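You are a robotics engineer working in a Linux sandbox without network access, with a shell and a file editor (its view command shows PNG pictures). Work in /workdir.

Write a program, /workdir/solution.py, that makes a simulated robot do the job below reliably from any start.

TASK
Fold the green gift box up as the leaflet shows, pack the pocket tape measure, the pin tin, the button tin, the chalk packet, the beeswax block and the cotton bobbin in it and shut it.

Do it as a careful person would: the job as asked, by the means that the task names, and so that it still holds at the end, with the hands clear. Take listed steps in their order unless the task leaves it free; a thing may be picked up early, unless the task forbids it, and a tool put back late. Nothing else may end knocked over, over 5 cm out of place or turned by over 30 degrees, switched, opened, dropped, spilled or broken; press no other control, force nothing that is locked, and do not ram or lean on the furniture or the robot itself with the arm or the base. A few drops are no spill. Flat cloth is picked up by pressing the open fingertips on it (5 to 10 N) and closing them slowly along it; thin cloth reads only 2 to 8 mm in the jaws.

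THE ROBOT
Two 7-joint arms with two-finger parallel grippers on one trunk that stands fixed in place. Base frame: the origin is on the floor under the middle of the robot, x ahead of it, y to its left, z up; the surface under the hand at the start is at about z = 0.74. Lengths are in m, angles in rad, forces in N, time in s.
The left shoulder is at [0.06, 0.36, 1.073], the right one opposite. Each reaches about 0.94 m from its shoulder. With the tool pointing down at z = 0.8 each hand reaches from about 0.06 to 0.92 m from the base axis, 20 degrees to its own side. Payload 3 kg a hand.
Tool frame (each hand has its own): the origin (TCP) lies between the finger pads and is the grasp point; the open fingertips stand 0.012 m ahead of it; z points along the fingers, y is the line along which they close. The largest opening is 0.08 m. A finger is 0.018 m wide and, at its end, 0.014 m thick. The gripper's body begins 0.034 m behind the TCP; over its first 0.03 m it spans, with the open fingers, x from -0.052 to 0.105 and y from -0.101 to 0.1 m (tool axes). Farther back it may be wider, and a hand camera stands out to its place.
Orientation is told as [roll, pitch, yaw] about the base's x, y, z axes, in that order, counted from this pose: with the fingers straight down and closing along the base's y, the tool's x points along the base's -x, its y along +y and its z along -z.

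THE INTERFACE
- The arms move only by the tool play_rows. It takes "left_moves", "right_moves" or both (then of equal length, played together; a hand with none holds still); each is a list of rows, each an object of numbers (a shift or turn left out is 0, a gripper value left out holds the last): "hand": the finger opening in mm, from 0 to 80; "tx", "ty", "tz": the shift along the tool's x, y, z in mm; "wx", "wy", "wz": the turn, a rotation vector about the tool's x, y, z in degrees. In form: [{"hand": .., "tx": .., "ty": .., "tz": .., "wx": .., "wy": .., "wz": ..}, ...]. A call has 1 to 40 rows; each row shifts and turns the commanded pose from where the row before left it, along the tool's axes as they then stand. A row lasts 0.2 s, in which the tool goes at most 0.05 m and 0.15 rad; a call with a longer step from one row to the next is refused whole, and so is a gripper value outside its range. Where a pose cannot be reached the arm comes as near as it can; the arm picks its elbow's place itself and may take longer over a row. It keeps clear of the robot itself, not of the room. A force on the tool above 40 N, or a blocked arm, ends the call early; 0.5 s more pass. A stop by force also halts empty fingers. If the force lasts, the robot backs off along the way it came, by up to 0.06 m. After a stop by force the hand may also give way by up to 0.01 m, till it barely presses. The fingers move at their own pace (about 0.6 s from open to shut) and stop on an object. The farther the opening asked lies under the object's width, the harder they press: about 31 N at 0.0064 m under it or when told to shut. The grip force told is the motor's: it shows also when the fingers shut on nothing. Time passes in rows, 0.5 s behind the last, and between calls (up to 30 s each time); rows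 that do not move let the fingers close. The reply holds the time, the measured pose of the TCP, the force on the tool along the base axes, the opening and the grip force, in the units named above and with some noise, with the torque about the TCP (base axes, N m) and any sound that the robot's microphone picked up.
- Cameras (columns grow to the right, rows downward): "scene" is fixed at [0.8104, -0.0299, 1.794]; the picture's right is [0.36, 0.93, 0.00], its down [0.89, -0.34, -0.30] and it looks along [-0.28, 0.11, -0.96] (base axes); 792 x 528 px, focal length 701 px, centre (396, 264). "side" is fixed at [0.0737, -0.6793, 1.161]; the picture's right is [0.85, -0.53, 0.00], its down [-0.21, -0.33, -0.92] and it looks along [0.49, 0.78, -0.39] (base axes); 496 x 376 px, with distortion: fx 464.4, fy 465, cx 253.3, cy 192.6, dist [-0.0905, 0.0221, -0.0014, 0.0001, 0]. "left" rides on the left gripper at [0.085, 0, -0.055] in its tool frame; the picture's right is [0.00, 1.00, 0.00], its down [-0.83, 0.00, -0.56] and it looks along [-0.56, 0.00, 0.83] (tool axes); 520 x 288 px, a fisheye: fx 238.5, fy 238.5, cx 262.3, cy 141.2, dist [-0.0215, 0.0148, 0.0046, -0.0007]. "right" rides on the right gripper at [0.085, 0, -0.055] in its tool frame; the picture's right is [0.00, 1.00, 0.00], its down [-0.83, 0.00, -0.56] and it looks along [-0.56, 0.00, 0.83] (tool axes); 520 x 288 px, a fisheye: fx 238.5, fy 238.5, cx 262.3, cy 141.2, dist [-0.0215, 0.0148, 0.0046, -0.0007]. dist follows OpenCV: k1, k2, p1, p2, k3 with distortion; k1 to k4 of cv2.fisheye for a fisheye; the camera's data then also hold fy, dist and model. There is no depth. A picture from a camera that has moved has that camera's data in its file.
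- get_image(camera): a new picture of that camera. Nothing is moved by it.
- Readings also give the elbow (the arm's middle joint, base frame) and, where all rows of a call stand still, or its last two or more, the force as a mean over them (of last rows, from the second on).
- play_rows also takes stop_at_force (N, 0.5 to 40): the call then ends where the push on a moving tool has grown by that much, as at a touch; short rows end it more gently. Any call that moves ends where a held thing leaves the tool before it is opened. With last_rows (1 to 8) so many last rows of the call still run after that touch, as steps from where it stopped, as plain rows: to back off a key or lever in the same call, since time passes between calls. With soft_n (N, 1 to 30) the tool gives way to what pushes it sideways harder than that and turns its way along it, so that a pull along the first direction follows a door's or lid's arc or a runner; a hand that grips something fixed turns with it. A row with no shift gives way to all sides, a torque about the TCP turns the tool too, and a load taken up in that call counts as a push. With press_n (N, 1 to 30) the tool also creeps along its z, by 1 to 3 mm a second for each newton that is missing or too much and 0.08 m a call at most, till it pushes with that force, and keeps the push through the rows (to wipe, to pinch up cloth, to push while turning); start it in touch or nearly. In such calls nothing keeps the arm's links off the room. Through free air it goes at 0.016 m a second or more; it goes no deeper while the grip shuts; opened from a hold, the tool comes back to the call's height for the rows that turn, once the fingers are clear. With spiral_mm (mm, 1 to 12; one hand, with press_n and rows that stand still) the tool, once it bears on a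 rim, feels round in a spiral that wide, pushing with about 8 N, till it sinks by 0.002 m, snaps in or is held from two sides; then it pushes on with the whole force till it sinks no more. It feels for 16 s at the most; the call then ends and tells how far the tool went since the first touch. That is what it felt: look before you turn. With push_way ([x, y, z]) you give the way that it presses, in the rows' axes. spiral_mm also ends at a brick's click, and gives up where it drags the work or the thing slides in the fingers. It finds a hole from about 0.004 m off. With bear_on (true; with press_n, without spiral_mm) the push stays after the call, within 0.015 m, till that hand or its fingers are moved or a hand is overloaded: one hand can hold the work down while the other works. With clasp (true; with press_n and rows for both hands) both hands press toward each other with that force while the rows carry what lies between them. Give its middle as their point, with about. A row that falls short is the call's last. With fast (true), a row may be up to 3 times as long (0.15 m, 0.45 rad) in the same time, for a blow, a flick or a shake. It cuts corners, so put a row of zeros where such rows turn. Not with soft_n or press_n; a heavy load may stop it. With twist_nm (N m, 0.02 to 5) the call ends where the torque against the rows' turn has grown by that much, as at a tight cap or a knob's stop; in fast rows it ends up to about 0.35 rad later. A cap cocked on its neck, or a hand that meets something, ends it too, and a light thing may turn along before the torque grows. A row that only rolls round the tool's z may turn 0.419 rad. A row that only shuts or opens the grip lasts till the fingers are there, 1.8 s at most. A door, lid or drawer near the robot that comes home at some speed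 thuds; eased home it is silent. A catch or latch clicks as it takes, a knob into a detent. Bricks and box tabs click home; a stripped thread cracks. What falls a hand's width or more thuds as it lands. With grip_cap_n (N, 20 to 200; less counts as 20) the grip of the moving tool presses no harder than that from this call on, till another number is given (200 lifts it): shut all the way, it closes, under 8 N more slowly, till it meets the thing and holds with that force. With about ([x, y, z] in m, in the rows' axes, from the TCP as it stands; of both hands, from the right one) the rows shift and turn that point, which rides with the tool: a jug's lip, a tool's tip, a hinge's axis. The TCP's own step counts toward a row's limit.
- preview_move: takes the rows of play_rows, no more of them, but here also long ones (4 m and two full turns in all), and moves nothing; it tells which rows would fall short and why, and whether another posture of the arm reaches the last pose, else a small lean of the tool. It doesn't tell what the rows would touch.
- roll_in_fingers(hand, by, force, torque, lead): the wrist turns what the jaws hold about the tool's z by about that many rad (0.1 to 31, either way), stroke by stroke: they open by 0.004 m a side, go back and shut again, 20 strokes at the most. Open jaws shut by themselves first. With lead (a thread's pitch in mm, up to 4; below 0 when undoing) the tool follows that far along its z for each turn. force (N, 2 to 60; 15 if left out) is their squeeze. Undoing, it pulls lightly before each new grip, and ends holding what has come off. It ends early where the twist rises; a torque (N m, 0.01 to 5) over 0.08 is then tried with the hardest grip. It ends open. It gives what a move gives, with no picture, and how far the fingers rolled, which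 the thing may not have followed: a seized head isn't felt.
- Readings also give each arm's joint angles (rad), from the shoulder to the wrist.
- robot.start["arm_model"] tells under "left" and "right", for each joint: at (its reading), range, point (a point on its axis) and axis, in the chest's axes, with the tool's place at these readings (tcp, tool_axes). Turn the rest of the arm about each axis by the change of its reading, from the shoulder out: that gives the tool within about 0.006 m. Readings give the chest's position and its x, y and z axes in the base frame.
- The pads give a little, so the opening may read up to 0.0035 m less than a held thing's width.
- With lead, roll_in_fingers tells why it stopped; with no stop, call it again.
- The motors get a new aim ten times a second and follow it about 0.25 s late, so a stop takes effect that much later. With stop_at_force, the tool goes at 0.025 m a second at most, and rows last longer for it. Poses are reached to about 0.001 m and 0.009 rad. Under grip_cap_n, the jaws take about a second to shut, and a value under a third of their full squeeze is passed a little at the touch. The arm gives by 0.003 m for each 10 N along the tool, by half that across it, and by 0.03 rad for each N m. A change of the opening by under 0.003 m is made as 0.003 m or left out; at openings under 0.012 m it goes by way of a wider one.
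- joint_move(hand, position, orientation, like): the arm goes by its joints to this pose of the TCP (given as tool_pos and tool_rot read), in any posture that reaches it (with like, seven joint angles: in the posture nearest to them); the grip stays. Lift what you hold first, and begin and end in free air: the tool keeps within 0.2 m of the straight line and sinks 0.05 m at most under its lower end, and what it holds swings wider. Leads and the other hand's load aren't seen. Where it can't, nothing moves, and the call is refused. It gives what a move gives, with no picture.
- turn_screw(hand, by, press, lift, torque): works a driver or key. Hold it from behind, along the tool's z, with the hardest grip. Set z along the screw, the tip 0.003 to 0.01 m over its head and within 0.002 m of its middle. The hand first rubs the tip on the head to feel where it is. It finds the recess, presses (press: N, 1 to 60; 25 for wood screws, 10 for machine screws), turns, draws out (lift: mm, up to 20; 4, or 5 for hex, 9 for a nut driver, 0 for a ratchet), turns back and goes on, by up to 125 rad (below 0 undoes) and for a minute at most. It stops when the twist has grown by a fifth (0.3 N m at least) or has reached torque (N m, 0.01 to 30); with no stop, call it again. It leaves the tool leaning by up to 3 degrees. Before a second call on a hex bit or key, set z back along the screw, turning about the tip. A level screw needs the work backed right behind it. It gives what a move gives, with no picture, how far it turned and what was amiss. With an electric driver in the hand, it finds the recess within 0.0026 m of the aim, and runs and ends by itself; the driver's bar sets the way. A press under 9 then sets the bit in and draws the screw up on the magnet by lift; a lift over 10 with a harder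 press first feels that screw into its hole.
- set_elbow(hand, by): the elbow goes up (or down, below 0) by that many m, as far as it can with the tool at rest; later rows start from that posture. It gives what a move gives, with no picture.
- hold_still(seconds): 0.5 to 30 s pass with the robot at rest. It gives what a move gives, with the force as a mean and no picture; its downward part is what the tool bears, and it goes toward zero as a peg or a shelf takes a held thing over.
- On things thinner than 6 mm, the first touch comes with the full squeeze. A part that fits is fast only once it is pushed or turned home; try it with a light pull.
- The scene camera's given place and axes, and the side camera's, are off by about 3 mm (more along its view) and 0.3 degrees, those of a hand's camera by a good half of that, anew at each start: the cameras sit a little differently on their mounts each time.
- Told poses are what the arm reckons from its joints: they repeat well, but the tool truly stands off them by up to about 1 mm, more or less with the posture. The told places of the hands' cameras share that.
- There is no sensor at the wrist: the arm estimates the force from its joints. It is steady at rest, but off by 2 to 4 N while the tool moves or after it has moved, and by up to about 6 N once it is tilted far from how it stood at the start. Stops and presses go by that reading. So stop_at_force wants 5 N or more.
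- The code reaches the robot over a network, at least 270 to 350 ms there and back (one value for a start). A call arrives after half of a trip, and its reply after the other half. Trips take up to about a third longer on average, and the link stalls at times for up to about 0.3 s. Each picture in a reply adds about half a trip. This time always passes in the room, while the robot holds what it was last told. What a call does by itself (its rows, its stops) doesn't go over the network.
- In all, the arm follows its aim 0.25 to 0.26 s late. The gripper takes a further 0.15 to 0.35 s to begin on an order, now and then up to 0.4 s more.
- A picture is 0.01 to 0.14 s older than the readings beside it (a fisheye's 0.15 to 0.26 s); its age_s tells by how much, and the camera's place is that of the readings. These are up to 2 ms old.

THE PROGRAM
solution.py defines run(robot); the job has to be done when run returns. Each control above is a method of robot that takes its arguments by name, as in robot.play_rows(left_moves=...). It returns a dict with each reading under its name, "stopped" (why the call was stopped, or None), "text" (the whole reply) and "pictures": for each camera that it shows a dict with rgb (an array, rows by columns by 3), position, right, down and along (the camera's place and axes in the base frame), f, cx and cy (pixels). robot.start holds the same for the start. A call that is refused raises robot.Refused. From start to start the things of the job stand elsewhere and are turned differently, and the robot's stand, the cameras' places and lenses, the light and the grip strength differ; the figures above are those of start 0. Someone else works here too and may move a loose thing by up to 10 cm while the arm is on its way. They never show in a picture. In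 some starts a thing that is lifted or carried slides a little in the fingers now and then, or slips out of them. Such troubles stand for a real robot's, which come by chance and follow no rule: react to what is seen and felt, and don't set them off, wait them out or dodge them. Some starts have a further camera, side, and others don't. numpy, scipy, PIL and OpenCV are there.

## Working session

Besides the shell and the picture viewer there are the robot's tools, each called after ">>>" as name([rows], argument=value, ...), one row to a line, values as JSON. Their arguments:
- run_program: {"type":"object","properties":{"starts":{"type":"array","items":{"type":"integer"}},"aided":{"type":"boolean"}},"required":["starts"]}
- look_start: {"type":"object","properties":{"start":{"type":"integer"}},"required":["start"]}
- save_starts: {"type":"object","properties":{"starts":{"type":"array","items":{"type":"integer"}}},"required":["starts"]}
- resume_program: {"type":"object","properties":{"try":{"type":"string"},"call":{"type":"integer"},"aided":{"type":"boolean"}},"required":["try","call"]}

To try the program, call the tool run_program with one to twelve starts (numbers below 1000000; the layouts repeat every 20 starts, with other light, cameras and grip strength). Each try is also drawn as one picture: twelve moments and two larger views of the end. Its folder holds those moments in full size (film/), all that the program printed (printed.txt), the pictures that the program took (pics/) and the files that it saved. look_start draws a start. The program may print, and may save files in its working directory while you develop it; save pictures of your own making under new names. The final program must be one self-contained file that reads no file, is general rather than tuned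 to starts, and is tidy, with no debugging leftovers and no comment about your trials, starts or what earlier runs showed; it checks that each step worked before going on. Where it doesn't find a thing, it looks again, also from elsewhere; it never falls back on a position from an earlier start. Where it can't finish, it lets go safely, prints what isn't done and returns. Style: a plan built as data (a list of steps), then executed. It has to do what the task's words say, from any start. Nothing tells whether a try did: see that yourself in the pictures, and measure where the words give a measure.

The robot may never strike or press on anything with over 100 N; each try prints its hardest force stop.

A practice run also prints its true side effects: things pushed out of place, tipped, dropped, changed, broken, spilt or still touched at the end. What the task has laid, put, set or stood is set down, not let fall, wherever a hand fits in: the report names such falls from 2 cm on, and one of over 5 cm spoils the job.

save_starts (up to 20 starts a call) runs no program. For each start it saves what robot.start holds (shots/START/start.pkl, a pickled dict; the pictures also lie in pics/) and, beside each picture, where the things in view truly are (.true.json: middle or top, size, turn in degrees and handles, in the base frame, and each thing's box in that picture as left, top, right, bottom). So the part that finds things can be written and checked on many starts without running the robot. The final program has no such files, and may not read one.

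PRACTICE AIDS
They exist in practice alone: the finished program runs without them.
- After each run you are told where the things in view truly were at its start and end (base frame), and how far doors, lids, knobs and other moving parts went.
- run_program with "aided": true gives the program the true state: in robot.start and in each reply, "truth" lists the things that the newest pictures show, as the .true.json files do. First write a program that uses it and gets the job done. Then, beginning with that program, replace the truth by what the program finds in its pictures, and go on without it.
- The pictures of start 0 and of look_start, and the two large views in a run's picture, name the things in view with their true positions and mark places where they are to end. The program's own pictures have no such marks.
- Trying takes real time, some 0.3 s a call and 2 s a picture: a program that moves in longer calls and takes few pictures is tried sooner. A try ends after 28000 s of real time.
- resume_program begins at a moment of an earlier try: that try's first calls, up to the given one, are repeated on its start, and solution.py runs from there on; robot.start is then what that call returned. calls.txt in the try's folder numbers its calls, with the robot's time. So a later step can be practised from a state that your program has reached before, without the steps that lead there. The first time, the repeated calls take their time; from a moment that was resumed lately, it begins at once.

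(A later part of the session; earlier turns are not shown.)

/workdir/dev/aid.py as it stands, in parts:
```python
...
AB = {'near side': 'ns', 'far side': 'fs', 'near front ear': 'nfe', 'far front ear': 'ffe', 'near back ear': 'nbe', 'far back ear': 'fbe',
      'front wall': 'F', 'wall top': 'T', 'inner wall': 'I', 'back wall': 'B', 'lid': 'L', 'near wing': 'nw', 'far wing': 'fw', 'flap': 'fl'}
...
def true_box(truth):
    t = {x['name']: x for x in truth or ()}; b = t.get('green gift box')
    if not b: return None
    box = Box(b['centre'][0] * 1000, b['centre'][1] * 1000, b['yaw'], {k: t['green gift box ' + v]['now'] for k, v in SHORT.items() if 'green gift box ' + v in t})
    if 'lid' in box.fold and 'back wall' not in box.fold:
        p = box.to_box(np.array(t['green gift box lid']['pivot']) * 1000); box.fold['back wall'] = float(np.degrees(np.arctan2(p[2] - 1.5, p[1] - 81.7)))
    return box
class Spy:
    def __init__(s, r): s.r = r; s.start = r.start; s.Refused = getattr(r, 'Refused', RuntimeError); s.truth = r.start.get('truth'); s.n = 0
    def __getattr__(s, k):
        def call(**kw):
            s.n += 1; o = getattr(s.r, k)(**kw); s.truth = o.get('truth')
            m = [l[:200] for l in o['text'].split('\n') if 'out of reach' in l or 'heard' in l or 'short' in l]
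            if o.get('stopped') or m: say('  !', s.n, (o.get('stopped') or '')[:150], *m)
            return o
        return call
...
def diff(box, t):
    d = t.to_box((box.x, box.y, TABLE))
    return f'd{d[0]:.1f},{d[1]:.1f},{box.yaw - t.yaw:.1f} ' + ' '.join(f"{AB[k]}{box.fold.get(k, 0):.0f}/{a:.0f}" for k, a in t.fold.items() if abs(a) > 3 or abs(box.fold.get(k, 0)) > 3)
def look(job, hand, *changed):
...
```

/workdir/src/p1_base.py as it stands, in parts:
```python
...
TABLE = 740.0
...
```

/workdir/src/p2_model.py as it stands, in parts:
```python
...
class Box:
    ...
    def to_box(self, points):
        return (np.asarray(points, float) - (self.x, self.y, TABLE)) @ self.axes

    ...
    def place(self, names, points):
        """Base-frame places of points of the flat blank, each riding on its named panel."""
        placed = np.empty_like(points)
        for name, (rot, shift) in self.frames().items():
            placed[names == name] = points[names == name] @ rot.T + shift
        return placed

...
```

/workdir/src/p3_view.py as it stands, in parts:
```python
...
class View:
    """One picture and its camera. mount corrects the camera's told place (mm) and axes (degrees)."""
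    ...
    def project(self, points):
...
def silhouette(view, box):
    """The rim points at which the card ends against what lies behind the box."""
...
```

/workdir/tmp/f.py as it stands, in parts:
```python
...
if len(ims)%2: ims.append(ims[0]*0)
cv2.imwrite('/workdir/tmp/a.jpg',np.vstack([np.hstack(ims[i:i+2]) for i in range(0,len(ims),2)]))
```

>>> run_program(starts=[6,10,13,16,17,8], aided=true)

```text
start 6: the program ran to its end; ended at 40 s after 20 calls; force stops 0; side effects: none; picture: runs/061_start6/film.png
truly, at the start (base frame, m): green gift box middle [0.466, 0.037, 0.741], turned 12.0 degrees; pocket tape measure middle [0.6, -0.256, 0.749], turned 162.0 degrees; green gift box inside top [0.466, 0.039, 0.743], turned 12.0 degrees; pin tin middle [0.304, -0.157, 0.748], turned -22.0 degrees; button tin middle [0.35, -0.27, 0.749], turned 56.0 degrees; chalk packet middle [0.502, -0.253, 0.748], turned 55.0 degrees; beeswax block middle [0.417, -0.348, 0.749], turned 55.0 degrees; cotton bobbin middle [0.514, -0.385, 0.749], turned 59.0 degrees; green gift box right side middle [0.581, 0.062, 0.741], turned to 0.0 degrees (shut 90.0, open 0.0); green gift box right front ear middle [0.603, -0.043, 0.741], turned to -0.0 degrees (shut 90.0, open 0.0); leaflet middle [0.759, 0.191, 0.873], turned -79.0 degrees; green gift box right back ear middle [0.558, 0.166, 0.741], turned to 0.0 degrees (shut 90.0, open 0.0); green gift box front wall middle [0.489, -0.067, 0.741], turned to -0.0 degrees (shut 90.0, open 0.0); green gift box wall top middle [0.495, -0.095, 0.741], turned to -0.0 degrees (shut 90.0, open 0.0); green gift box inner wall middle [0.501, -0.122, 0.741], turned to -0.0 degrees (shut 90.0, open 0.0); green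 gift box back wall middle [0.444, 0.142, 0.741], turned to -0.0 degrees (shut 90.0, open 0.0)
truly, at the end (base frame, m): green gift box middle [0.466, 0.037, 0.741], turned 12.0 degrees; pocket tape measure middle [0.6, -0.256, 0.749], turned 162.0 degrees; green gift box inside top [0.466, 0.039, 0.743], turned 12.0 degrees; pin tin middle [0.304, -0.157, 0.748], turned -22.0 degrees; button tin middle [0.35, -0.27, 0.749], turned 56.0 degrees; chalk packet middle [0.502, -0.253, 0.748], turned 55.0 degrees; beeswax block middle [0.417, -0.348, 0.749], turned 55.0 degrees; cotton bobbin middle [0.514, -0.385, 0.749], turned 59.0 degrees; green gift box lid flap middle [0.402, 0.336, 0.741], turned to 0.0 degrees (shut 90.0, open 0.0); green gift box lid middle [0.423, 0.241, 0.741], turned to 0.0 degrees (shut 90.0, open 0.0); green gift box right lid wing middle [0.526, 0.266, 0.741], turned to 0.0 degrees (shut 90.0, open 0.0); green gift box left lid wing middle [0.318, 0.222, 0.741], turned to 0.0 degrees (shut 90.0, open 0.0); green gift box back wall middle [0.444, 0.142, 0.741], turned to -0.0 degrees (shut 90.0, open 0.0); green gift box right back ear middle [0.558, 0.166, 0.741], turned to 0.0 degrees (shut 90.0, open 0.0); green gift box inner wall middle [0.501, -0.122, 0.741], turned to -0.0 degrees (shut 90.0, open 0.0); green gift box wall top middle [0.495, -0.095, 0.741], turned to -0.0 degrees (shut 90.0, open 0.0)
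truly, parts that move: green gift box right side turns from 90 (shut) to 0 (open) degrees: 0 at the start, 0 to 0 on the way, 0 at the end; green gift box right front ear turns from 90 (shut) to 0 (open) degrees: -0 at the start, -0 to -0 on the way, -0 at the end; green gift box right back ear turns from 90 (shut) to 0 (open) degrees: 0 at the start, 0 to 0 on the way, 0 at the end; green gift box front wall turns from 90 (shut) to 0 (open) degrees: -0 at the start, -0 to -0 on the way, -0 at the end; green gift box wall top turns from 90 (shut) to 0 (open) degrees: -0 at the start, -0 to -0 on the way, -0 at the end; green gift box inner wall turns from 90 (shut) to 0 (open) degrees: -0 at the start, -0 to -0 on the way, -0 at the end; green gift box back wall turns from 90 (shut) to 0 (open) degrees: -0 at the start, -0 to -0 on the way, -0 at the end; green gift box lid flap turns from 90 (shut) to 0 (open) degrees: 0 at the start, 0 to 0 on the way, 0 at the end
d1.9,-0.4,-0.1  [ 0.2  0.2 -7.4  0.  -0.1  0. ] [ 0.9 -0.1  0.5  0.1 -0.1  0. ] edge [233. 236. 236.] leaf 682.9324010609475 10 [np.float64(0.21), np.float64(0.14), np.float64(0.16), np.float64(0.09), np.float64(0.13), np.float64(0.08)]

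start 10: the program ran to its end; ended at 47 s after 22 calls; force stops 0; side effects: none; picture: runs/061_start10/film.png
truly, at the start (base frame, m): green gift box middle [0.541, 0.23, 0.741], turned -50.0 degrees; pocket tape measure middle [0.407, -0.094, 0.749], turned -110.0 degrees; green gift box inside top [0.542, 0.231, 0.743], turned -50.0 degrees; pin tin middle [0.464, -0.187, 0.748], turned -94.0 degrees; button tin middle [0.603, -0.043, 0.749], turned -29.0 degrees; chalk packet middle [0.648, 0.033, 0.748], turned 9.0 degrees; beeswax block middle [0.53, -0.216, 0.749], turned -94.0 degrees; cotton bobbin middle [0.616, -0.239, 0.749], turned -122.0 degrees; green gift box right side middle [0.615, 0.14, 0.741], turned to 0.0 degrees (shut 90.0, open 0.0); green gift box front wall middle [0.458, 0.162, 0.741], turned to -0.0 degrees (shut 90.0, open 0.0); green gift box back wall middle [0.623, 0.298, 0.741], turned to -0.0 degrees (shut 90.0, open 0.0); green gift box right front ear middle [0.532, 0.072, 0.741], turned to -0.0 degrees (shut 90.0, open 0.0); green gift box wall top middle [0.437, 0.144, 0.741], turned to -0.0 degrees (shut 90.0, open 0.0); green gift box right back ear middle [0.697, 0.208, 0.741], turned to 0.0 degrees (shut 90.0, open 0.0); green gift box left side middle [0.466, 0.32, 0.741], turned to 0.0 degrees (shut 90.0, open 0.0); green gift box inner wall middle [0.415, 0.126, 0.741], turned to -0.0 degrees (shut 90.0, open 0.0)
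truly, at the end (base frame, m): green gift box middle [0.541, 0.23, 0.741], turned -50.0 degrees; pocket tape measure middle [0.407, -0.094, 0.749], turned -110.0 degrees; green gift box inside top [0.542, 0.231, 0.743], turned -50.0 degrees; pin tin middle [0.464, -0.187, 0.748], turned -94.0 degrees; button tin middle [0.603, -0.043, 0.749], turned -29.0 degrees; chalk packet middle [0.648, 0.033, 0.748], turned 9.0 degrees; beeswax block middle [0.53, -0.216, 0.749], turned -94.0 degrees; cotton bobbin middle [0.616, -0.239, 0.749], turned -122.0 degrees; green gift box left back ear middle [0.549, 0.388, 0.741], turned to 0.0 degrees (shut 90.0, open 0.0); green gift box right front ear middle [0.532, 0.072, 0.741], turned to -0.0 degrees (shut 90.0, open 0.0); green gift box left lid wing middle [0.636, 0.447, 0.741], turned to 0.0 degrees (shut 90.0, open 0.0); green gift box left side middle [0.466, 0.32, 0.741], turned to 0.0 degrees (shut 90.0, open 0.0); green gift box inner wall middle [0.415, 0.126, 0.741], turned to -0.0 degrees (shut 90.0, open 0.0); green gift box wall top middle [0.437, 0.144, 0.741], turned to -0.0 degrees (shut 90.0, open 0.0); green gift box right side middle [0.615, 0.14, 0.741], turned to 0.0 degrees (shut 90.0, open 0.0); green gift box front wall middle [0.458, 0.162, 0.741], turned to -0.0 degrees (shut 90.0, open 0.0)
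truly, parts that move: green gift box right side turns from 90 (shut) to 0 (open) degrees: 0 at the start, 0 to 0 on the way, 0 at the end; green gift box front wall turns from 90 (shut) to 0 (open) degrees: -0 at the start, -0 to -0 on the way, -0 at the end; green gift box back wall turns from 90 (shut) to 0 (open) degrees: -0 at the start, -0 to -0 on the way, -0 at the end; green gift box right front ear turns from 90 (shut) to 0 (open) degrees: -0 at the start, -0 to -0 on the way, -0 at the end; green gift box wall top turns from 90 (shut) to 0 (open) degrees: -0 at the start, -0 to -0 on the way, -0 at the end; green gift box right back ear turns from 90 (shut) to 0 (open) degrees: 0 at the start, 0 to 0 on the way, 0 at the end; green gift box left side turns from 90 (shut) to 0 (open) degrees: 0 at the start, 0 to 0 on the way, 0 at the end; green gift box inner wall turns from 90 (shut) to 0 (open) degrees: -0 at the start, -0 to -0 on the way, -0 at the end
d-0.3,1.8,-0.6  [ 0.   0.3 -0.4  0.  -0.1  0. ] [ 1.  -1.2 -0.2 -0.1 -0.1 -0.1] edge [323. 335. 335.] leaf 827.2153456283912 11 [np.float64(0.13), np.float64(0.04), np.float64(0.11), np.float64(0.1), np.float64(0.09), np.float64(0.29)]

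start 13: the program crashed; ended at 53 s after 24 calls; force stops 0; side effects: none; picture: runs/061_start13/film.png
truly, at the start (base frame, m): green gift box middle [0.602, 0.271, 0.741], turned 30.0 degrees; pocket tape measure middle [0.636, -0.077, 0.749], turned 81.0 degrees; green gift box inside top [0.601, 0.272, 0.743], turned 30.0 degrees; pin tin middle [0.776, -0.123, 0.748], turned 25.0 degrees; button tin middle [0.561, -0.007, 0.749], turned 72.0 degrees; chalk packet middle [0.719, 0.041, 0.748], turned -55.0 degrees; beeswax block middle [0.819, -0.048, 0.749], turned 16.0 degrees; cotton bobbin middle [0.691, -0.16, 0.749], turned -66.0 degrees; green gift box left side middle [0.501, 0.212, 0.741], turned to 0.0 degrees (shut 90.0, open 0.0); green gift box left back ear middle [0.448, 0.304, 0.741], turned to 0.0 degrees (shut 90.0, open 0.0); green gift box back wall middle [0.548, 0.363, 0.741], turned to -0.0 degrees (shut 90.0, open 0.0); green gift box left front ear middle [0.555, 0.119, 0.741], turned to -0.0 degrees (shut 90.0, open 0.0); green gift box left lid wing middle [0.403, 0.4, 0.741], turned to 0.0 degrees (shut 90.0, open 0.0); green gift box front wall middle [0.656, 0.179, 0.741], turned to -0.0 degrees (shut 90.0, open 0.0); green gift box lid middle [0.497, 0.451, 0.741], turned to -0.0 degrees (shut 90.0, open 0.0); green gift box wall top middle [0.67, 0.154, 0.741], turned to -0.0 degrees (shut 90.0, open 0.0)
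truly, at the end (base frame, m): green gift box middle [0.602, 0.271, 0.741], turned 30.0 degrees; pocket tape measure middle [0.636, -0.077, 0.749], turned 81.0 degrees; green gift box inside top [0.601, 0.272, 0.743], turned 30.0 degrees; pin tin middle [0.776, -0.123, 0.748], turned 25.0 degrees; button tin middle [0.561, -0.007, 0.749], turned 72.0 degrees; chalk packet middle [0.719, 0.041, 0.748], turned -55.0 degrees; beeswax block middle [0.819, -0.048, 0.749], turned 16.0 degrees; cotton bobbin middle [0.691, -0.16, 0.749], turned -66.0 degrees; green gift box lid flap middle [0.448, 0.535, 0.741], turned to 0.0 degrees (shut 90.0, open 0.0); green gift box lid middle [0.497, 0.451, 0.741], turned to -0.0 degrees (shut 90.0, open 0.0); green gift box right lid wing middle [0.587, 0.507, 0.741], turned to 0.0 degrees (shut 90.0, open 0.0); green gift box left lid wing middle [0.403, 0.4, 0.741], turned to 0.0 degrees (shut 90.0, open 0.0); green gift box back wall middle [0.548, 0.363, 0.741], turned to -0.0 degrees (shut 90.0, open 0.0); green gift box right back ear middle [0.649, 0.421, 0.741], turned to 0.0 degrees (shut 90.0, open 0.0); green gift box left back ear middle [0.448, 0.304, 0.741], turned to 0.0 degrees (shut 90.0, open 0.0)
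truly, parts that move: green gift box left side turns from 90 (shut) to 0 (open) degrees: 0 at the start, 0 to 0 on the way, 0 at the end; green gift box left back ear turns from 90 (shut) to 0 (open) degrees: 0 at the start, 0 to 0 on the way, 0 at the end; green gift box back wall turns from 90 (shut) to 0 (open) degrees: -0 at the start, -0 to -0 on the way, -0 at the end; green gift box left front ear turns from 90 (shut) to 0 (open) degrees: -0 at the start, -0 to -0 on the way, -0 at the end; green gift box left lid wing turns from 90 (shut) to 0 (open) degrees: 0 at the start, 0 to 0 on the way, 0 at the end; green gift box front wall turns from 90 (shut) to 0 (open) degrees: -0 at the start, -0 to -0 on the way, -0 at the end; green gift box lid turns from 90 (shut) to 0 (open) degrees: -0 at the start, -0 to -0 on the way, -0 at the end; green gift box wall top turns from 90 (shut) to 0 (open) degrees: -0 at the start, -0 to -0 on the way, -0 at the end
Traceback (most recent call last):
  File "solution.py", line 809, in run
    survey(job)
    ~~~~~~^^^^^
  File "solution.py", line 751, in survey
    locate_things(job, THINGS)
    ~~~~~~~~~~~~~^^^^^^^^^^^^^
  File "solution.py", line 729, in locate_things
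    raise Trouble(f'the {name} is not to be seen')
<run_path>.Trouble: the beeswax block is not to be seen

start 16: the program ran to its end; ended at 43 s after 20 calls; force stops 0; side effects: none; picture: runs/061_start16/film.png
truly, at the start (base frame, m): green gift box middle [0.509, 0.208, 0.741], turned 19.0 degrees; pocket tape measure middle [0.35, -0.023, 0.749], turned -114.0 degrees; green gift box inside top [0.509, 0.209, 0.743], turned 19.0 degrees; pin tin middle [0.459, -0.241, 0.748], turned -135.0 degrees; button tin middle [0.349, -0.13, 0.749], turned 118.0 degrees; chalk packet middle [0.636, -0.178, 0.748], turned 127.0 degrees; beeswax block middle [0.524, -0.093, 0.749], turned -106.0 degrees; cotton bobbin middle [0.442, -0.161, 0.749], turned 69.0 degrees; green gift box right side middle [0.62, 0.246, 0.741], turned to 0.0 degrees (shut 90.0, open 0.0); green gift box front wall middle [0.544, 0.107, 0.741], turned to -0.0 degrees (shut 90.0, open 0.0); green gift box wall top middle [0.553, 0.08, 0.741], turned to -0.0 degrees (shut 90.0, open 0.0); green gift box right front ear middle [0.654, 0.144, 0.741], turned to -0.0 degrees (shut 90.0, open 0.0); green gift box back wall middle [0.475, 0.309, 0.741], turned to -0.0 degrees (shut 90.0, open 0.0); leaflet middle [0.771, 0.28, 0.873], turned -83.0 degrees; green gift box left side middle [0.399, 0.17, 0.741], turned to 0.0 degrees (shut 90.0, open 0.0); green gift box inner wall middle [0.562, 0.053, 0.741], turned to -0.0 degrees (shut 90.0, open 0.0)
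truly, at the end (base frame, m): green gift box middle [0.509, 0.208, 0.741], turned 19.0 degrees; pocket tape measure middle [0.35, -0.023, 0.749], turned -114.0 degrees; green gift box inside top [0.509, 0.209, 0.743], turned 19.0 degrees; pin tin middle [0.459, -0.241, 0.748], turned -135.0 degrees; button tin middle [0.349, -0.13, 0.749], turned 118.0 degrees; chalk packet middle [0.636, -0.178, 0.748], turned 127.0 degrees; beeswax block middle [0.524, -0.093, 0.749], turned -106.0 degrees; cotton bobbin middle [0.442, -0.161, 0.749], turned 69.0 degrees; green gift box lid flap middle [0.41, 0.496, 0.741], turned to 0.0 degrees (shut 90.0, open 0.0); green gift box right lid wing middle [0.541, 0.442, 0.741], turned to 0.0 degrees (shut 90.0, open 0.0); green gift box lid middle [0.442, 0.405, 0.741], turned to 0.0 degrees (shut 90.0, open 0.0); green gift box left lid wing middle [0.34, 0.373, 0.741], turned to 0.0 degrees (shut 90.0, open 0.0); green gift box back wall middle [0.475, 0.309, 0.741], turned to -0.0 degrees (shut 90.0, open 0.0); green gift box right back ear middle [0.585, 0.346, 0.741], turned to 0.0 degrees (shut 90.0, open 0.0); green gift box left front ear middle [0.434, 0.068, 0.741], turned to -0.0 degrees (shut 90.0, open 0.0); green gift box left back ear middle [0.365, 0.27, 0.741], turned to 0.0 degrees (shut 90.0, open 0.0)
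truly, parts that move: green gift box right side turns from 90 (shut) to 0 (open) degrees: 0 at the start, 0 to 0 on the way, 0 at the end; green gift box front wall turns from 90 (shut) to 0 (open) degrees: -0 at the start, -0 to -0 on the way, -0 at the end; green gift box wall top turns from 90 (shut) to 0 (open) degrees: -0 at the start, -0 to -0 on the way, -0 at the end; green gift box right front ear turns from 90 (shut) to 0 (open) degrees: -0 at the start, -0 to -0 on the way, -0 at the end; green gift box back wall turns from 90 (shut) to 0 (open) degrees: -0 at the start, -0 to -0 on the way, -0 at the end; green gift box left side turns from 90 (shut) to 0 (open) degrees: 0 at the start, 0 to 0 on the way, 0 at the end; green gift box inner wall turns from 90 (shut) to 0 (open) degrees: -0 at the start, -0 to -0 on the way, -0 at the end; green gift box right back ear turns from 90 (shut) to 0 (open) degrees: 0 at the start, 0 to 0 on the way, 0 at the end
d0.7,0.9,-0.2  [ 0.5 -0.5  1.2 -0.  -0.1  0. ] [ 0.6  2.  -1.6  0.2 -0.1 -0.1] edge [275. 284. 287.] leaf 694.348951535972 10 [np.float64(0.11), np.float64(0.03), np.float64(0.06), np.float64(0.11), np.float64(0.25), np.float64(0.24)]

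start 17: the program crashed; ended at 52 s after 24 calls; force stops 0; side effects: none; picture: runs/061_start17/film.png
truly, at the start (base frame, m): green gift box middle [0.465, 0.271, 0.741], turned -9.0 degrees; pocket tape measure middle [0.713, -0.113, 0.749], turned -101.0 degrees; green gift box inside top [0.465, 0.273, 0.743], turned -9.0 degrees; pin tin middle [0.597, 0.062, 0.748], turned -83.0 degrees; button tin middle [0.535, -0.146, 0.749], turned -107.0 degrees; chalk packet middle [0.636, -0.05, 0.748], turned -146.0 degrees; beeswax block middle [0.721, 0.155, 0.749], turned -69.0 degrees; cotton bobbin middle [0.683, 0.024, 0.749], turned 108.0 degrees; green gift box back wall middle [0.481, 0.377, 0.741], turned to -0.0 degrees (shut 90.0, open 0.0); green gift box left side middle [0.349, 0.288, 0.741], turned to -0.0 degrees (shut 90.0, open 0.0); green gift box front wall middle [0.449, 0.165, 0.741], turned to -0.0 degrees (shut 90.0, open 0.0); green gift box right side middle [0.58, 0.254, 0.741], turned to 0.0 degrees (shut 90.0, open 0.0); green gift box wall top middle [0.445, 0.137, 0.741], turned to -0.0 degrees (shut 90.0, open 0.0); green gift box left back ear middle [0.365, 0.393, 0.741], turned to 0.0 degrees (shut 90.0, open 0.0); green gift box right back ear middle [0.596, 0.359, 0.741], turned to 0.0 degrees (shut 90.0, open 0.0); green gift box left front ear middle [0.333, 0.182, 0.741], turned to -0.0 degrees (shut 90.0, open 0.0)
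truly, at the end (base frame, m): green gift box middle [0.465, 0.271, 0.741], turned -9.0 degrees; pocket tape measure middle [0.713, -0.113, 0.749], turned -101.0 degrees; green gift box inside top [0.465, 0.273, 0.743], turned -9.0 degrees; pin tin middle [0.597, 0.062, 0.748], turned -83.0 degrees; button tin middle [0.535, -0.146, 0.749], turned -107.0 degrees; chalk packet middle [0.636, -0.05, 0.748], turned -146.0 degrees; beeswax block middle [0.721, 0.155, 0.749], turned -69.0 degrees; cotton bobbin middle [0.683, 0.024, 0.749], turned 108.0 degrees; green gift box lid flap middle [0.51, 0.573, 0.741], turned to 0.0 degrees (shut 90.0, open 0.0); green gift box left lid wing middle [0.391, 0.496, 0.741], turned to 0.0 degrees (shut 90.0, open 0.0); green gift box lid middle [0.496, 0.477, 0.741], turned to 0.0 degrees (shut 90.0, open 0.0); green gift box right lid wing middle [0.601, 0.464, 0.741], turned to 0.0 degrees (shut 90.0, open 0.0); green gift box left back ear middle [0.365, 0.393, 0.741], turned to 0.0 degrees (shut 90.0, open 0.0); green gift box back wall middle [0.481, 0.377, 0.741], turned to -0.0 degrees (shut 90.0, open 0.0); green gift box right back ear middle [0.596, 0.359, 0.741], turned to 0.0 degrees (shut 90.0, open 0.0); green gift box left side middle [0.349, 0.288, 0.741], turned to -0.0 degrees (shut 90.0, open 0.0)
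truly, parts that move: green gift box back wall turns from 90 (shut) to 0 (open) degrees: -0 at the start, -0 to -0 on the way, -0 at the end; green gift box left side turns from 90 (shut) to 0 (open) degrees: -0 at the start, -0 to -0 on the way, -0 at the end; green gift box front wall turns from 90 (shut) to 0 (open) degrees: -0 at the start, -0 to -0 on the way, -0 at the end; green gift box right side turns from 90 (shut) to 0 (open) degrees: 0 at the start, 0 to 0 on the way, 0 at the end; green gift box wall top turns from 90 (shut) to 0 (open) degrees: -0 at the start, -0 to -0 on the way, -0 at the end; green gift box left back ear turns from 90 (shut) to 0 (open) degrees: 0 at the start, 0 to 0 on the way, 0 at the end; green gift box right back ear turns from 90 (shut) to 0 (open) degrees: 0 at the start, 0 to 0 on the way, 0 at the end; green gift box left front ear turns from 90 (shut) to 0 (open) degrees: -0 at the start, -0 to -0 on the way, -0 at the end
Traceback (most recent call last):
  File "solution.py", line 809, in run
    survey(job)
    ~~~~~~^^^^^
  File "solution.py", line 751, in survey
    locate_things(job, THINGS)
    ~~~~~~~~~~~~~^^^^^^^^^^^^^
  File "solution.py", line 729, in locate_things
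    raise Trouble(f'the {name} is not to be seen')
<run_path>.Trouble: the cotton bobbin is not to be seen

start 8: the program ran to its end; ended at 44 s after 22 calls; force stops 0; side effects: none; picture: runs/061_start8/film.png
truly, at the start (base frame, m): green gift box middle [0.39, 0.113, 0.741], turned 7.0 degrees; pocket tape measure middle [0.475, -0.134, 0.749], turned 127.0 degrees; green gift box inside top [0.389, 0.115, 0.743], turned 7.0 degrees; pin tin middle [0.318, -0.18, 0.748], turned -145.0 degrees; button tin middle [0.539, -0.347, 0.749], turned 169.0 degrees; chalk packet middle [0.567, -0.261, 0.748], turned -68.0 degrees; beeswax block middle [0.568, -0.111, 0.749], turned -63.0 degrees; cotton bobbin middle [0.379, -0.286, 0.749], turned 94.0 degrees; green gift box right front ear middle [0.519, 0.021, 0.741], turned to -0.0 degrees (shut 90.0, open 0.0); green gift box right side middle [0.505, 0.128, 0.741], turned to 0.0 degrees (shut 90.0, open 0.0); green gift box front wall middle [0.403, 0.007, 0.741], turned to -0.0 degrees (shut 90.0, open 0.0); green gift box wall top middle [0.406, -0.021, 0.741], turned to -0.0 degrees (shut 90.0, open 0.0); green gift box inner wall middle [0.41, -0.048, 0.741], turned to -0.0 degrees (shut 90.0, open 0.0); green gift box right back ear middle [0.492, 0.233, 0.741], turned to 0.0 degrees (shut 90.0, open 0.0); green gift box left front ear middle [0.287, -0.008, 0.741], turned to -0.0 degrees (shut 90.0, open 0.0); green gift box back wall middle [0.376, 0.219, 0.741], turned to -0.0 degrees (shut 90.0, open 0.0)
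truly, at the end (base frame, m): green gift box middle [0.39, 0.113, 0.741], turned 7.0 degrees; pocket tape measure middle [0.475, -0.134, 0.749], turned 127.0 degrees; green gift box inside top [0.389, 0.115, 0.743], turned 7.0 degrees; pin tin middle [0.318, -0.18, 0.748], turned -145.0 degrees; button tin middle [0.539, -0.347, 0.749], turned 169.0 degrees; chalk packet middle [0.567, -0.261, 0.748], turned -68.0 degrees; beeswax block middle [0.568, -0.111, 0.749], turned -63.0 degrees; cotton bobbin middle [0.379, -0.286, 0.749], turned 94.0 degrees; green gift box lid flap middle [0.352, 0.416, 0.741], turned to 0.0 degrees (shut 90.0, open 0.0); green gift box right lid wing middle [0.469, 0.336, 0.741], turned to 0.0 degrees (shut 90.0, open 0.0); green gift box inner wall middle [0.41, -0.048, 0.741], turned to -0.0 degrees (shut 90.0, open 0.0); green gift box lid middle [0.364, 0.32, 0.741], turned to 0.0 degrees (shut 90.0, open 0.0); green gift box wall top middle [0.406, -0.021, 0.741], turned to -0.0 degrees (shut 90.0, open 0.0); green gift box right front ear middle [0.519, 0.021, 0.741], turned to -0.0 degrees (shut 90.0, open 0.0); green gift box front wall middle [0.403, 0.007, 0.741], turned to -0.0 degrees (shut 90.0, open 0.0); green gift box left lid wing middle [0.258, 0.31, 0.741], turned to 0.0 degrees (shut 90.0, open 0.0)
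truly, parts that move: green gift box right front ear turns from 90 (shut) to 0 (open) degrees: -0 at the start, -0 to -0 on the way, -0 at the end; green gift box right side turns from 90 (shut) to 0 (open) degrees: 0 at the start, 0 to 0 on the way, 0 at the end; green gift box front wall turns from 90 (shut) to 0 (open) degrees: -0 at the start, -0 to -0 on the way, -0 at the end; green gift box wall top turns from 90 (shut) to 0 (open) degrees: -0 at the start, -0 to -0 on the way, -0 at the end; green gift box inner wall turns from 90 (shut) to 0 (open) degrees: -0 at the start, -0 to -0 on the way, -0 at the end; green gift box right back ear turns from 90 (shut) to 0 (open) degrees: 0 at the start, 0 to 0 on the way, 0 at the end; green gift box left front ear turns from 90 (shut) to 0 (open) degrees: -0 at the start, -0 to -0 on the way, -0 at the end; green gift box back wall turns from 90 (shut) to 0 (open) degrees: -0 at the start, -0 to -0 on the way, -0 at the end
d-0.3,1.4,-0.0  [ 0.   0.7  1.1  0.1 -0.  -0. ] [ 0.5 -0.7 -2.8 -0.1 -0.   0. ] edge [205. 230. 233.] leaf 799.5778511154919 11 [np.float64(0.14), np.float64(0.07), np.float64(0.11), np.float64(0.09), np.float64(0.13), np.float64(0.15)]
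```

```bash
cd /workdir; ls runs/061_start13; cat > tmp/lib.py <<'E'
import sys,json,pickle,time,glob
exec(''.join(open(f).read() for f in sorted(glob.glob('/workdir/src/p*.py')))+open('/workdir/dev/aid.py').read().split('class Spy')[0])
def load(run):
    d=sorted(glob.glob(f'/workdir/runs/{run}*'))[-1]; return pickle.load(open(glob.glob(d+'/**/views.pkl',recursive=True)[0],'rb'))
def mk(e,mount=None):
    p={**e['picture'],'rgb':cv2.imdecode(e['picture']['rgb'],1)}; m=mount if mount is not None else e['mount'] if e['mount'] is not None else np.zeros(6)
    v=View(p,m); v.free=np.unpackbits(e['free'])[:v.free.size].reshape(v.free.shape).copy(); return v
def draw(v,box=None,text='',k=1.5,box2=None):
    im=np.array(v.picture['rgb'])[:,:,::-1].astype(float); im=255*(im/255)**0.75; im[v.free==0]*=(0.7,0.7,1.0); im=cv2.resize(im.astype(np.uint8),None,fx=k,fy=k,interpolation=cv2.INTER_CUBIC)
    for b,c in ((box,(0,0,255)),(box2,(255,255,0))):
        if b:
            n,p,w=silhouette(v,b)
            for u in v.project(b.place(n,p)): cv2.circle(im,tuple(np.int32(((u+0.5)*k-0.5)*16)),14,c,-1,8,4)
    cv2.putText(im,text,(5,18),0,0.6,(0,255,255),2); return im
def sheet(ims,cols=2):
    h,w=max(i.shape[0] for i in ims),max(i.shape[1] for i in ims); o=np.zeros((h*-(-len(ims)//cols),w*cols,3),np.uint8)
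    for k,i in enumerate(ims): o[k//cols*h:k//cols*h+i.shape[0],k%cols*w:k%cols*w+i.shape[1]]=i
    cv2.imwrite('/workdir/tmp/a.jpg',o)
def diff(box, t):
    d = t.to_box((box.x, box.y, TABLE))
    return f'd{d[0]:.1f},{d[1]:.1f},{box.yaw - t.yaw:.1f} ' + ' '.join(f"{AB[k]}{box.fold.get(k, 0):.0f}/{a:.0f}" for k, a in t.fold.items() if abs(a) > 3 or abs(box.fold.get(k, 0)) > 3)
E
cat > tmp/t4.py <<'E'
exec(open('tmp/lib.py').read())
ims=[]
for r,ks in (('061_start6',(1,6)),('061_start13',(7,8)),('061_start17',(7,8))):
    L=load(r); t=true_box(L[0]['truth'])
    for k in ks:
        v=mk(L[k]); ims.append(draw(v,t if k<7 else None,f'{r} {k}',1.4))
sheet(ims)
E
python tmp/t4.py
```

```text
calls.txt
film
film.png
pics
printed.txt
solution.py
views.pkl
```

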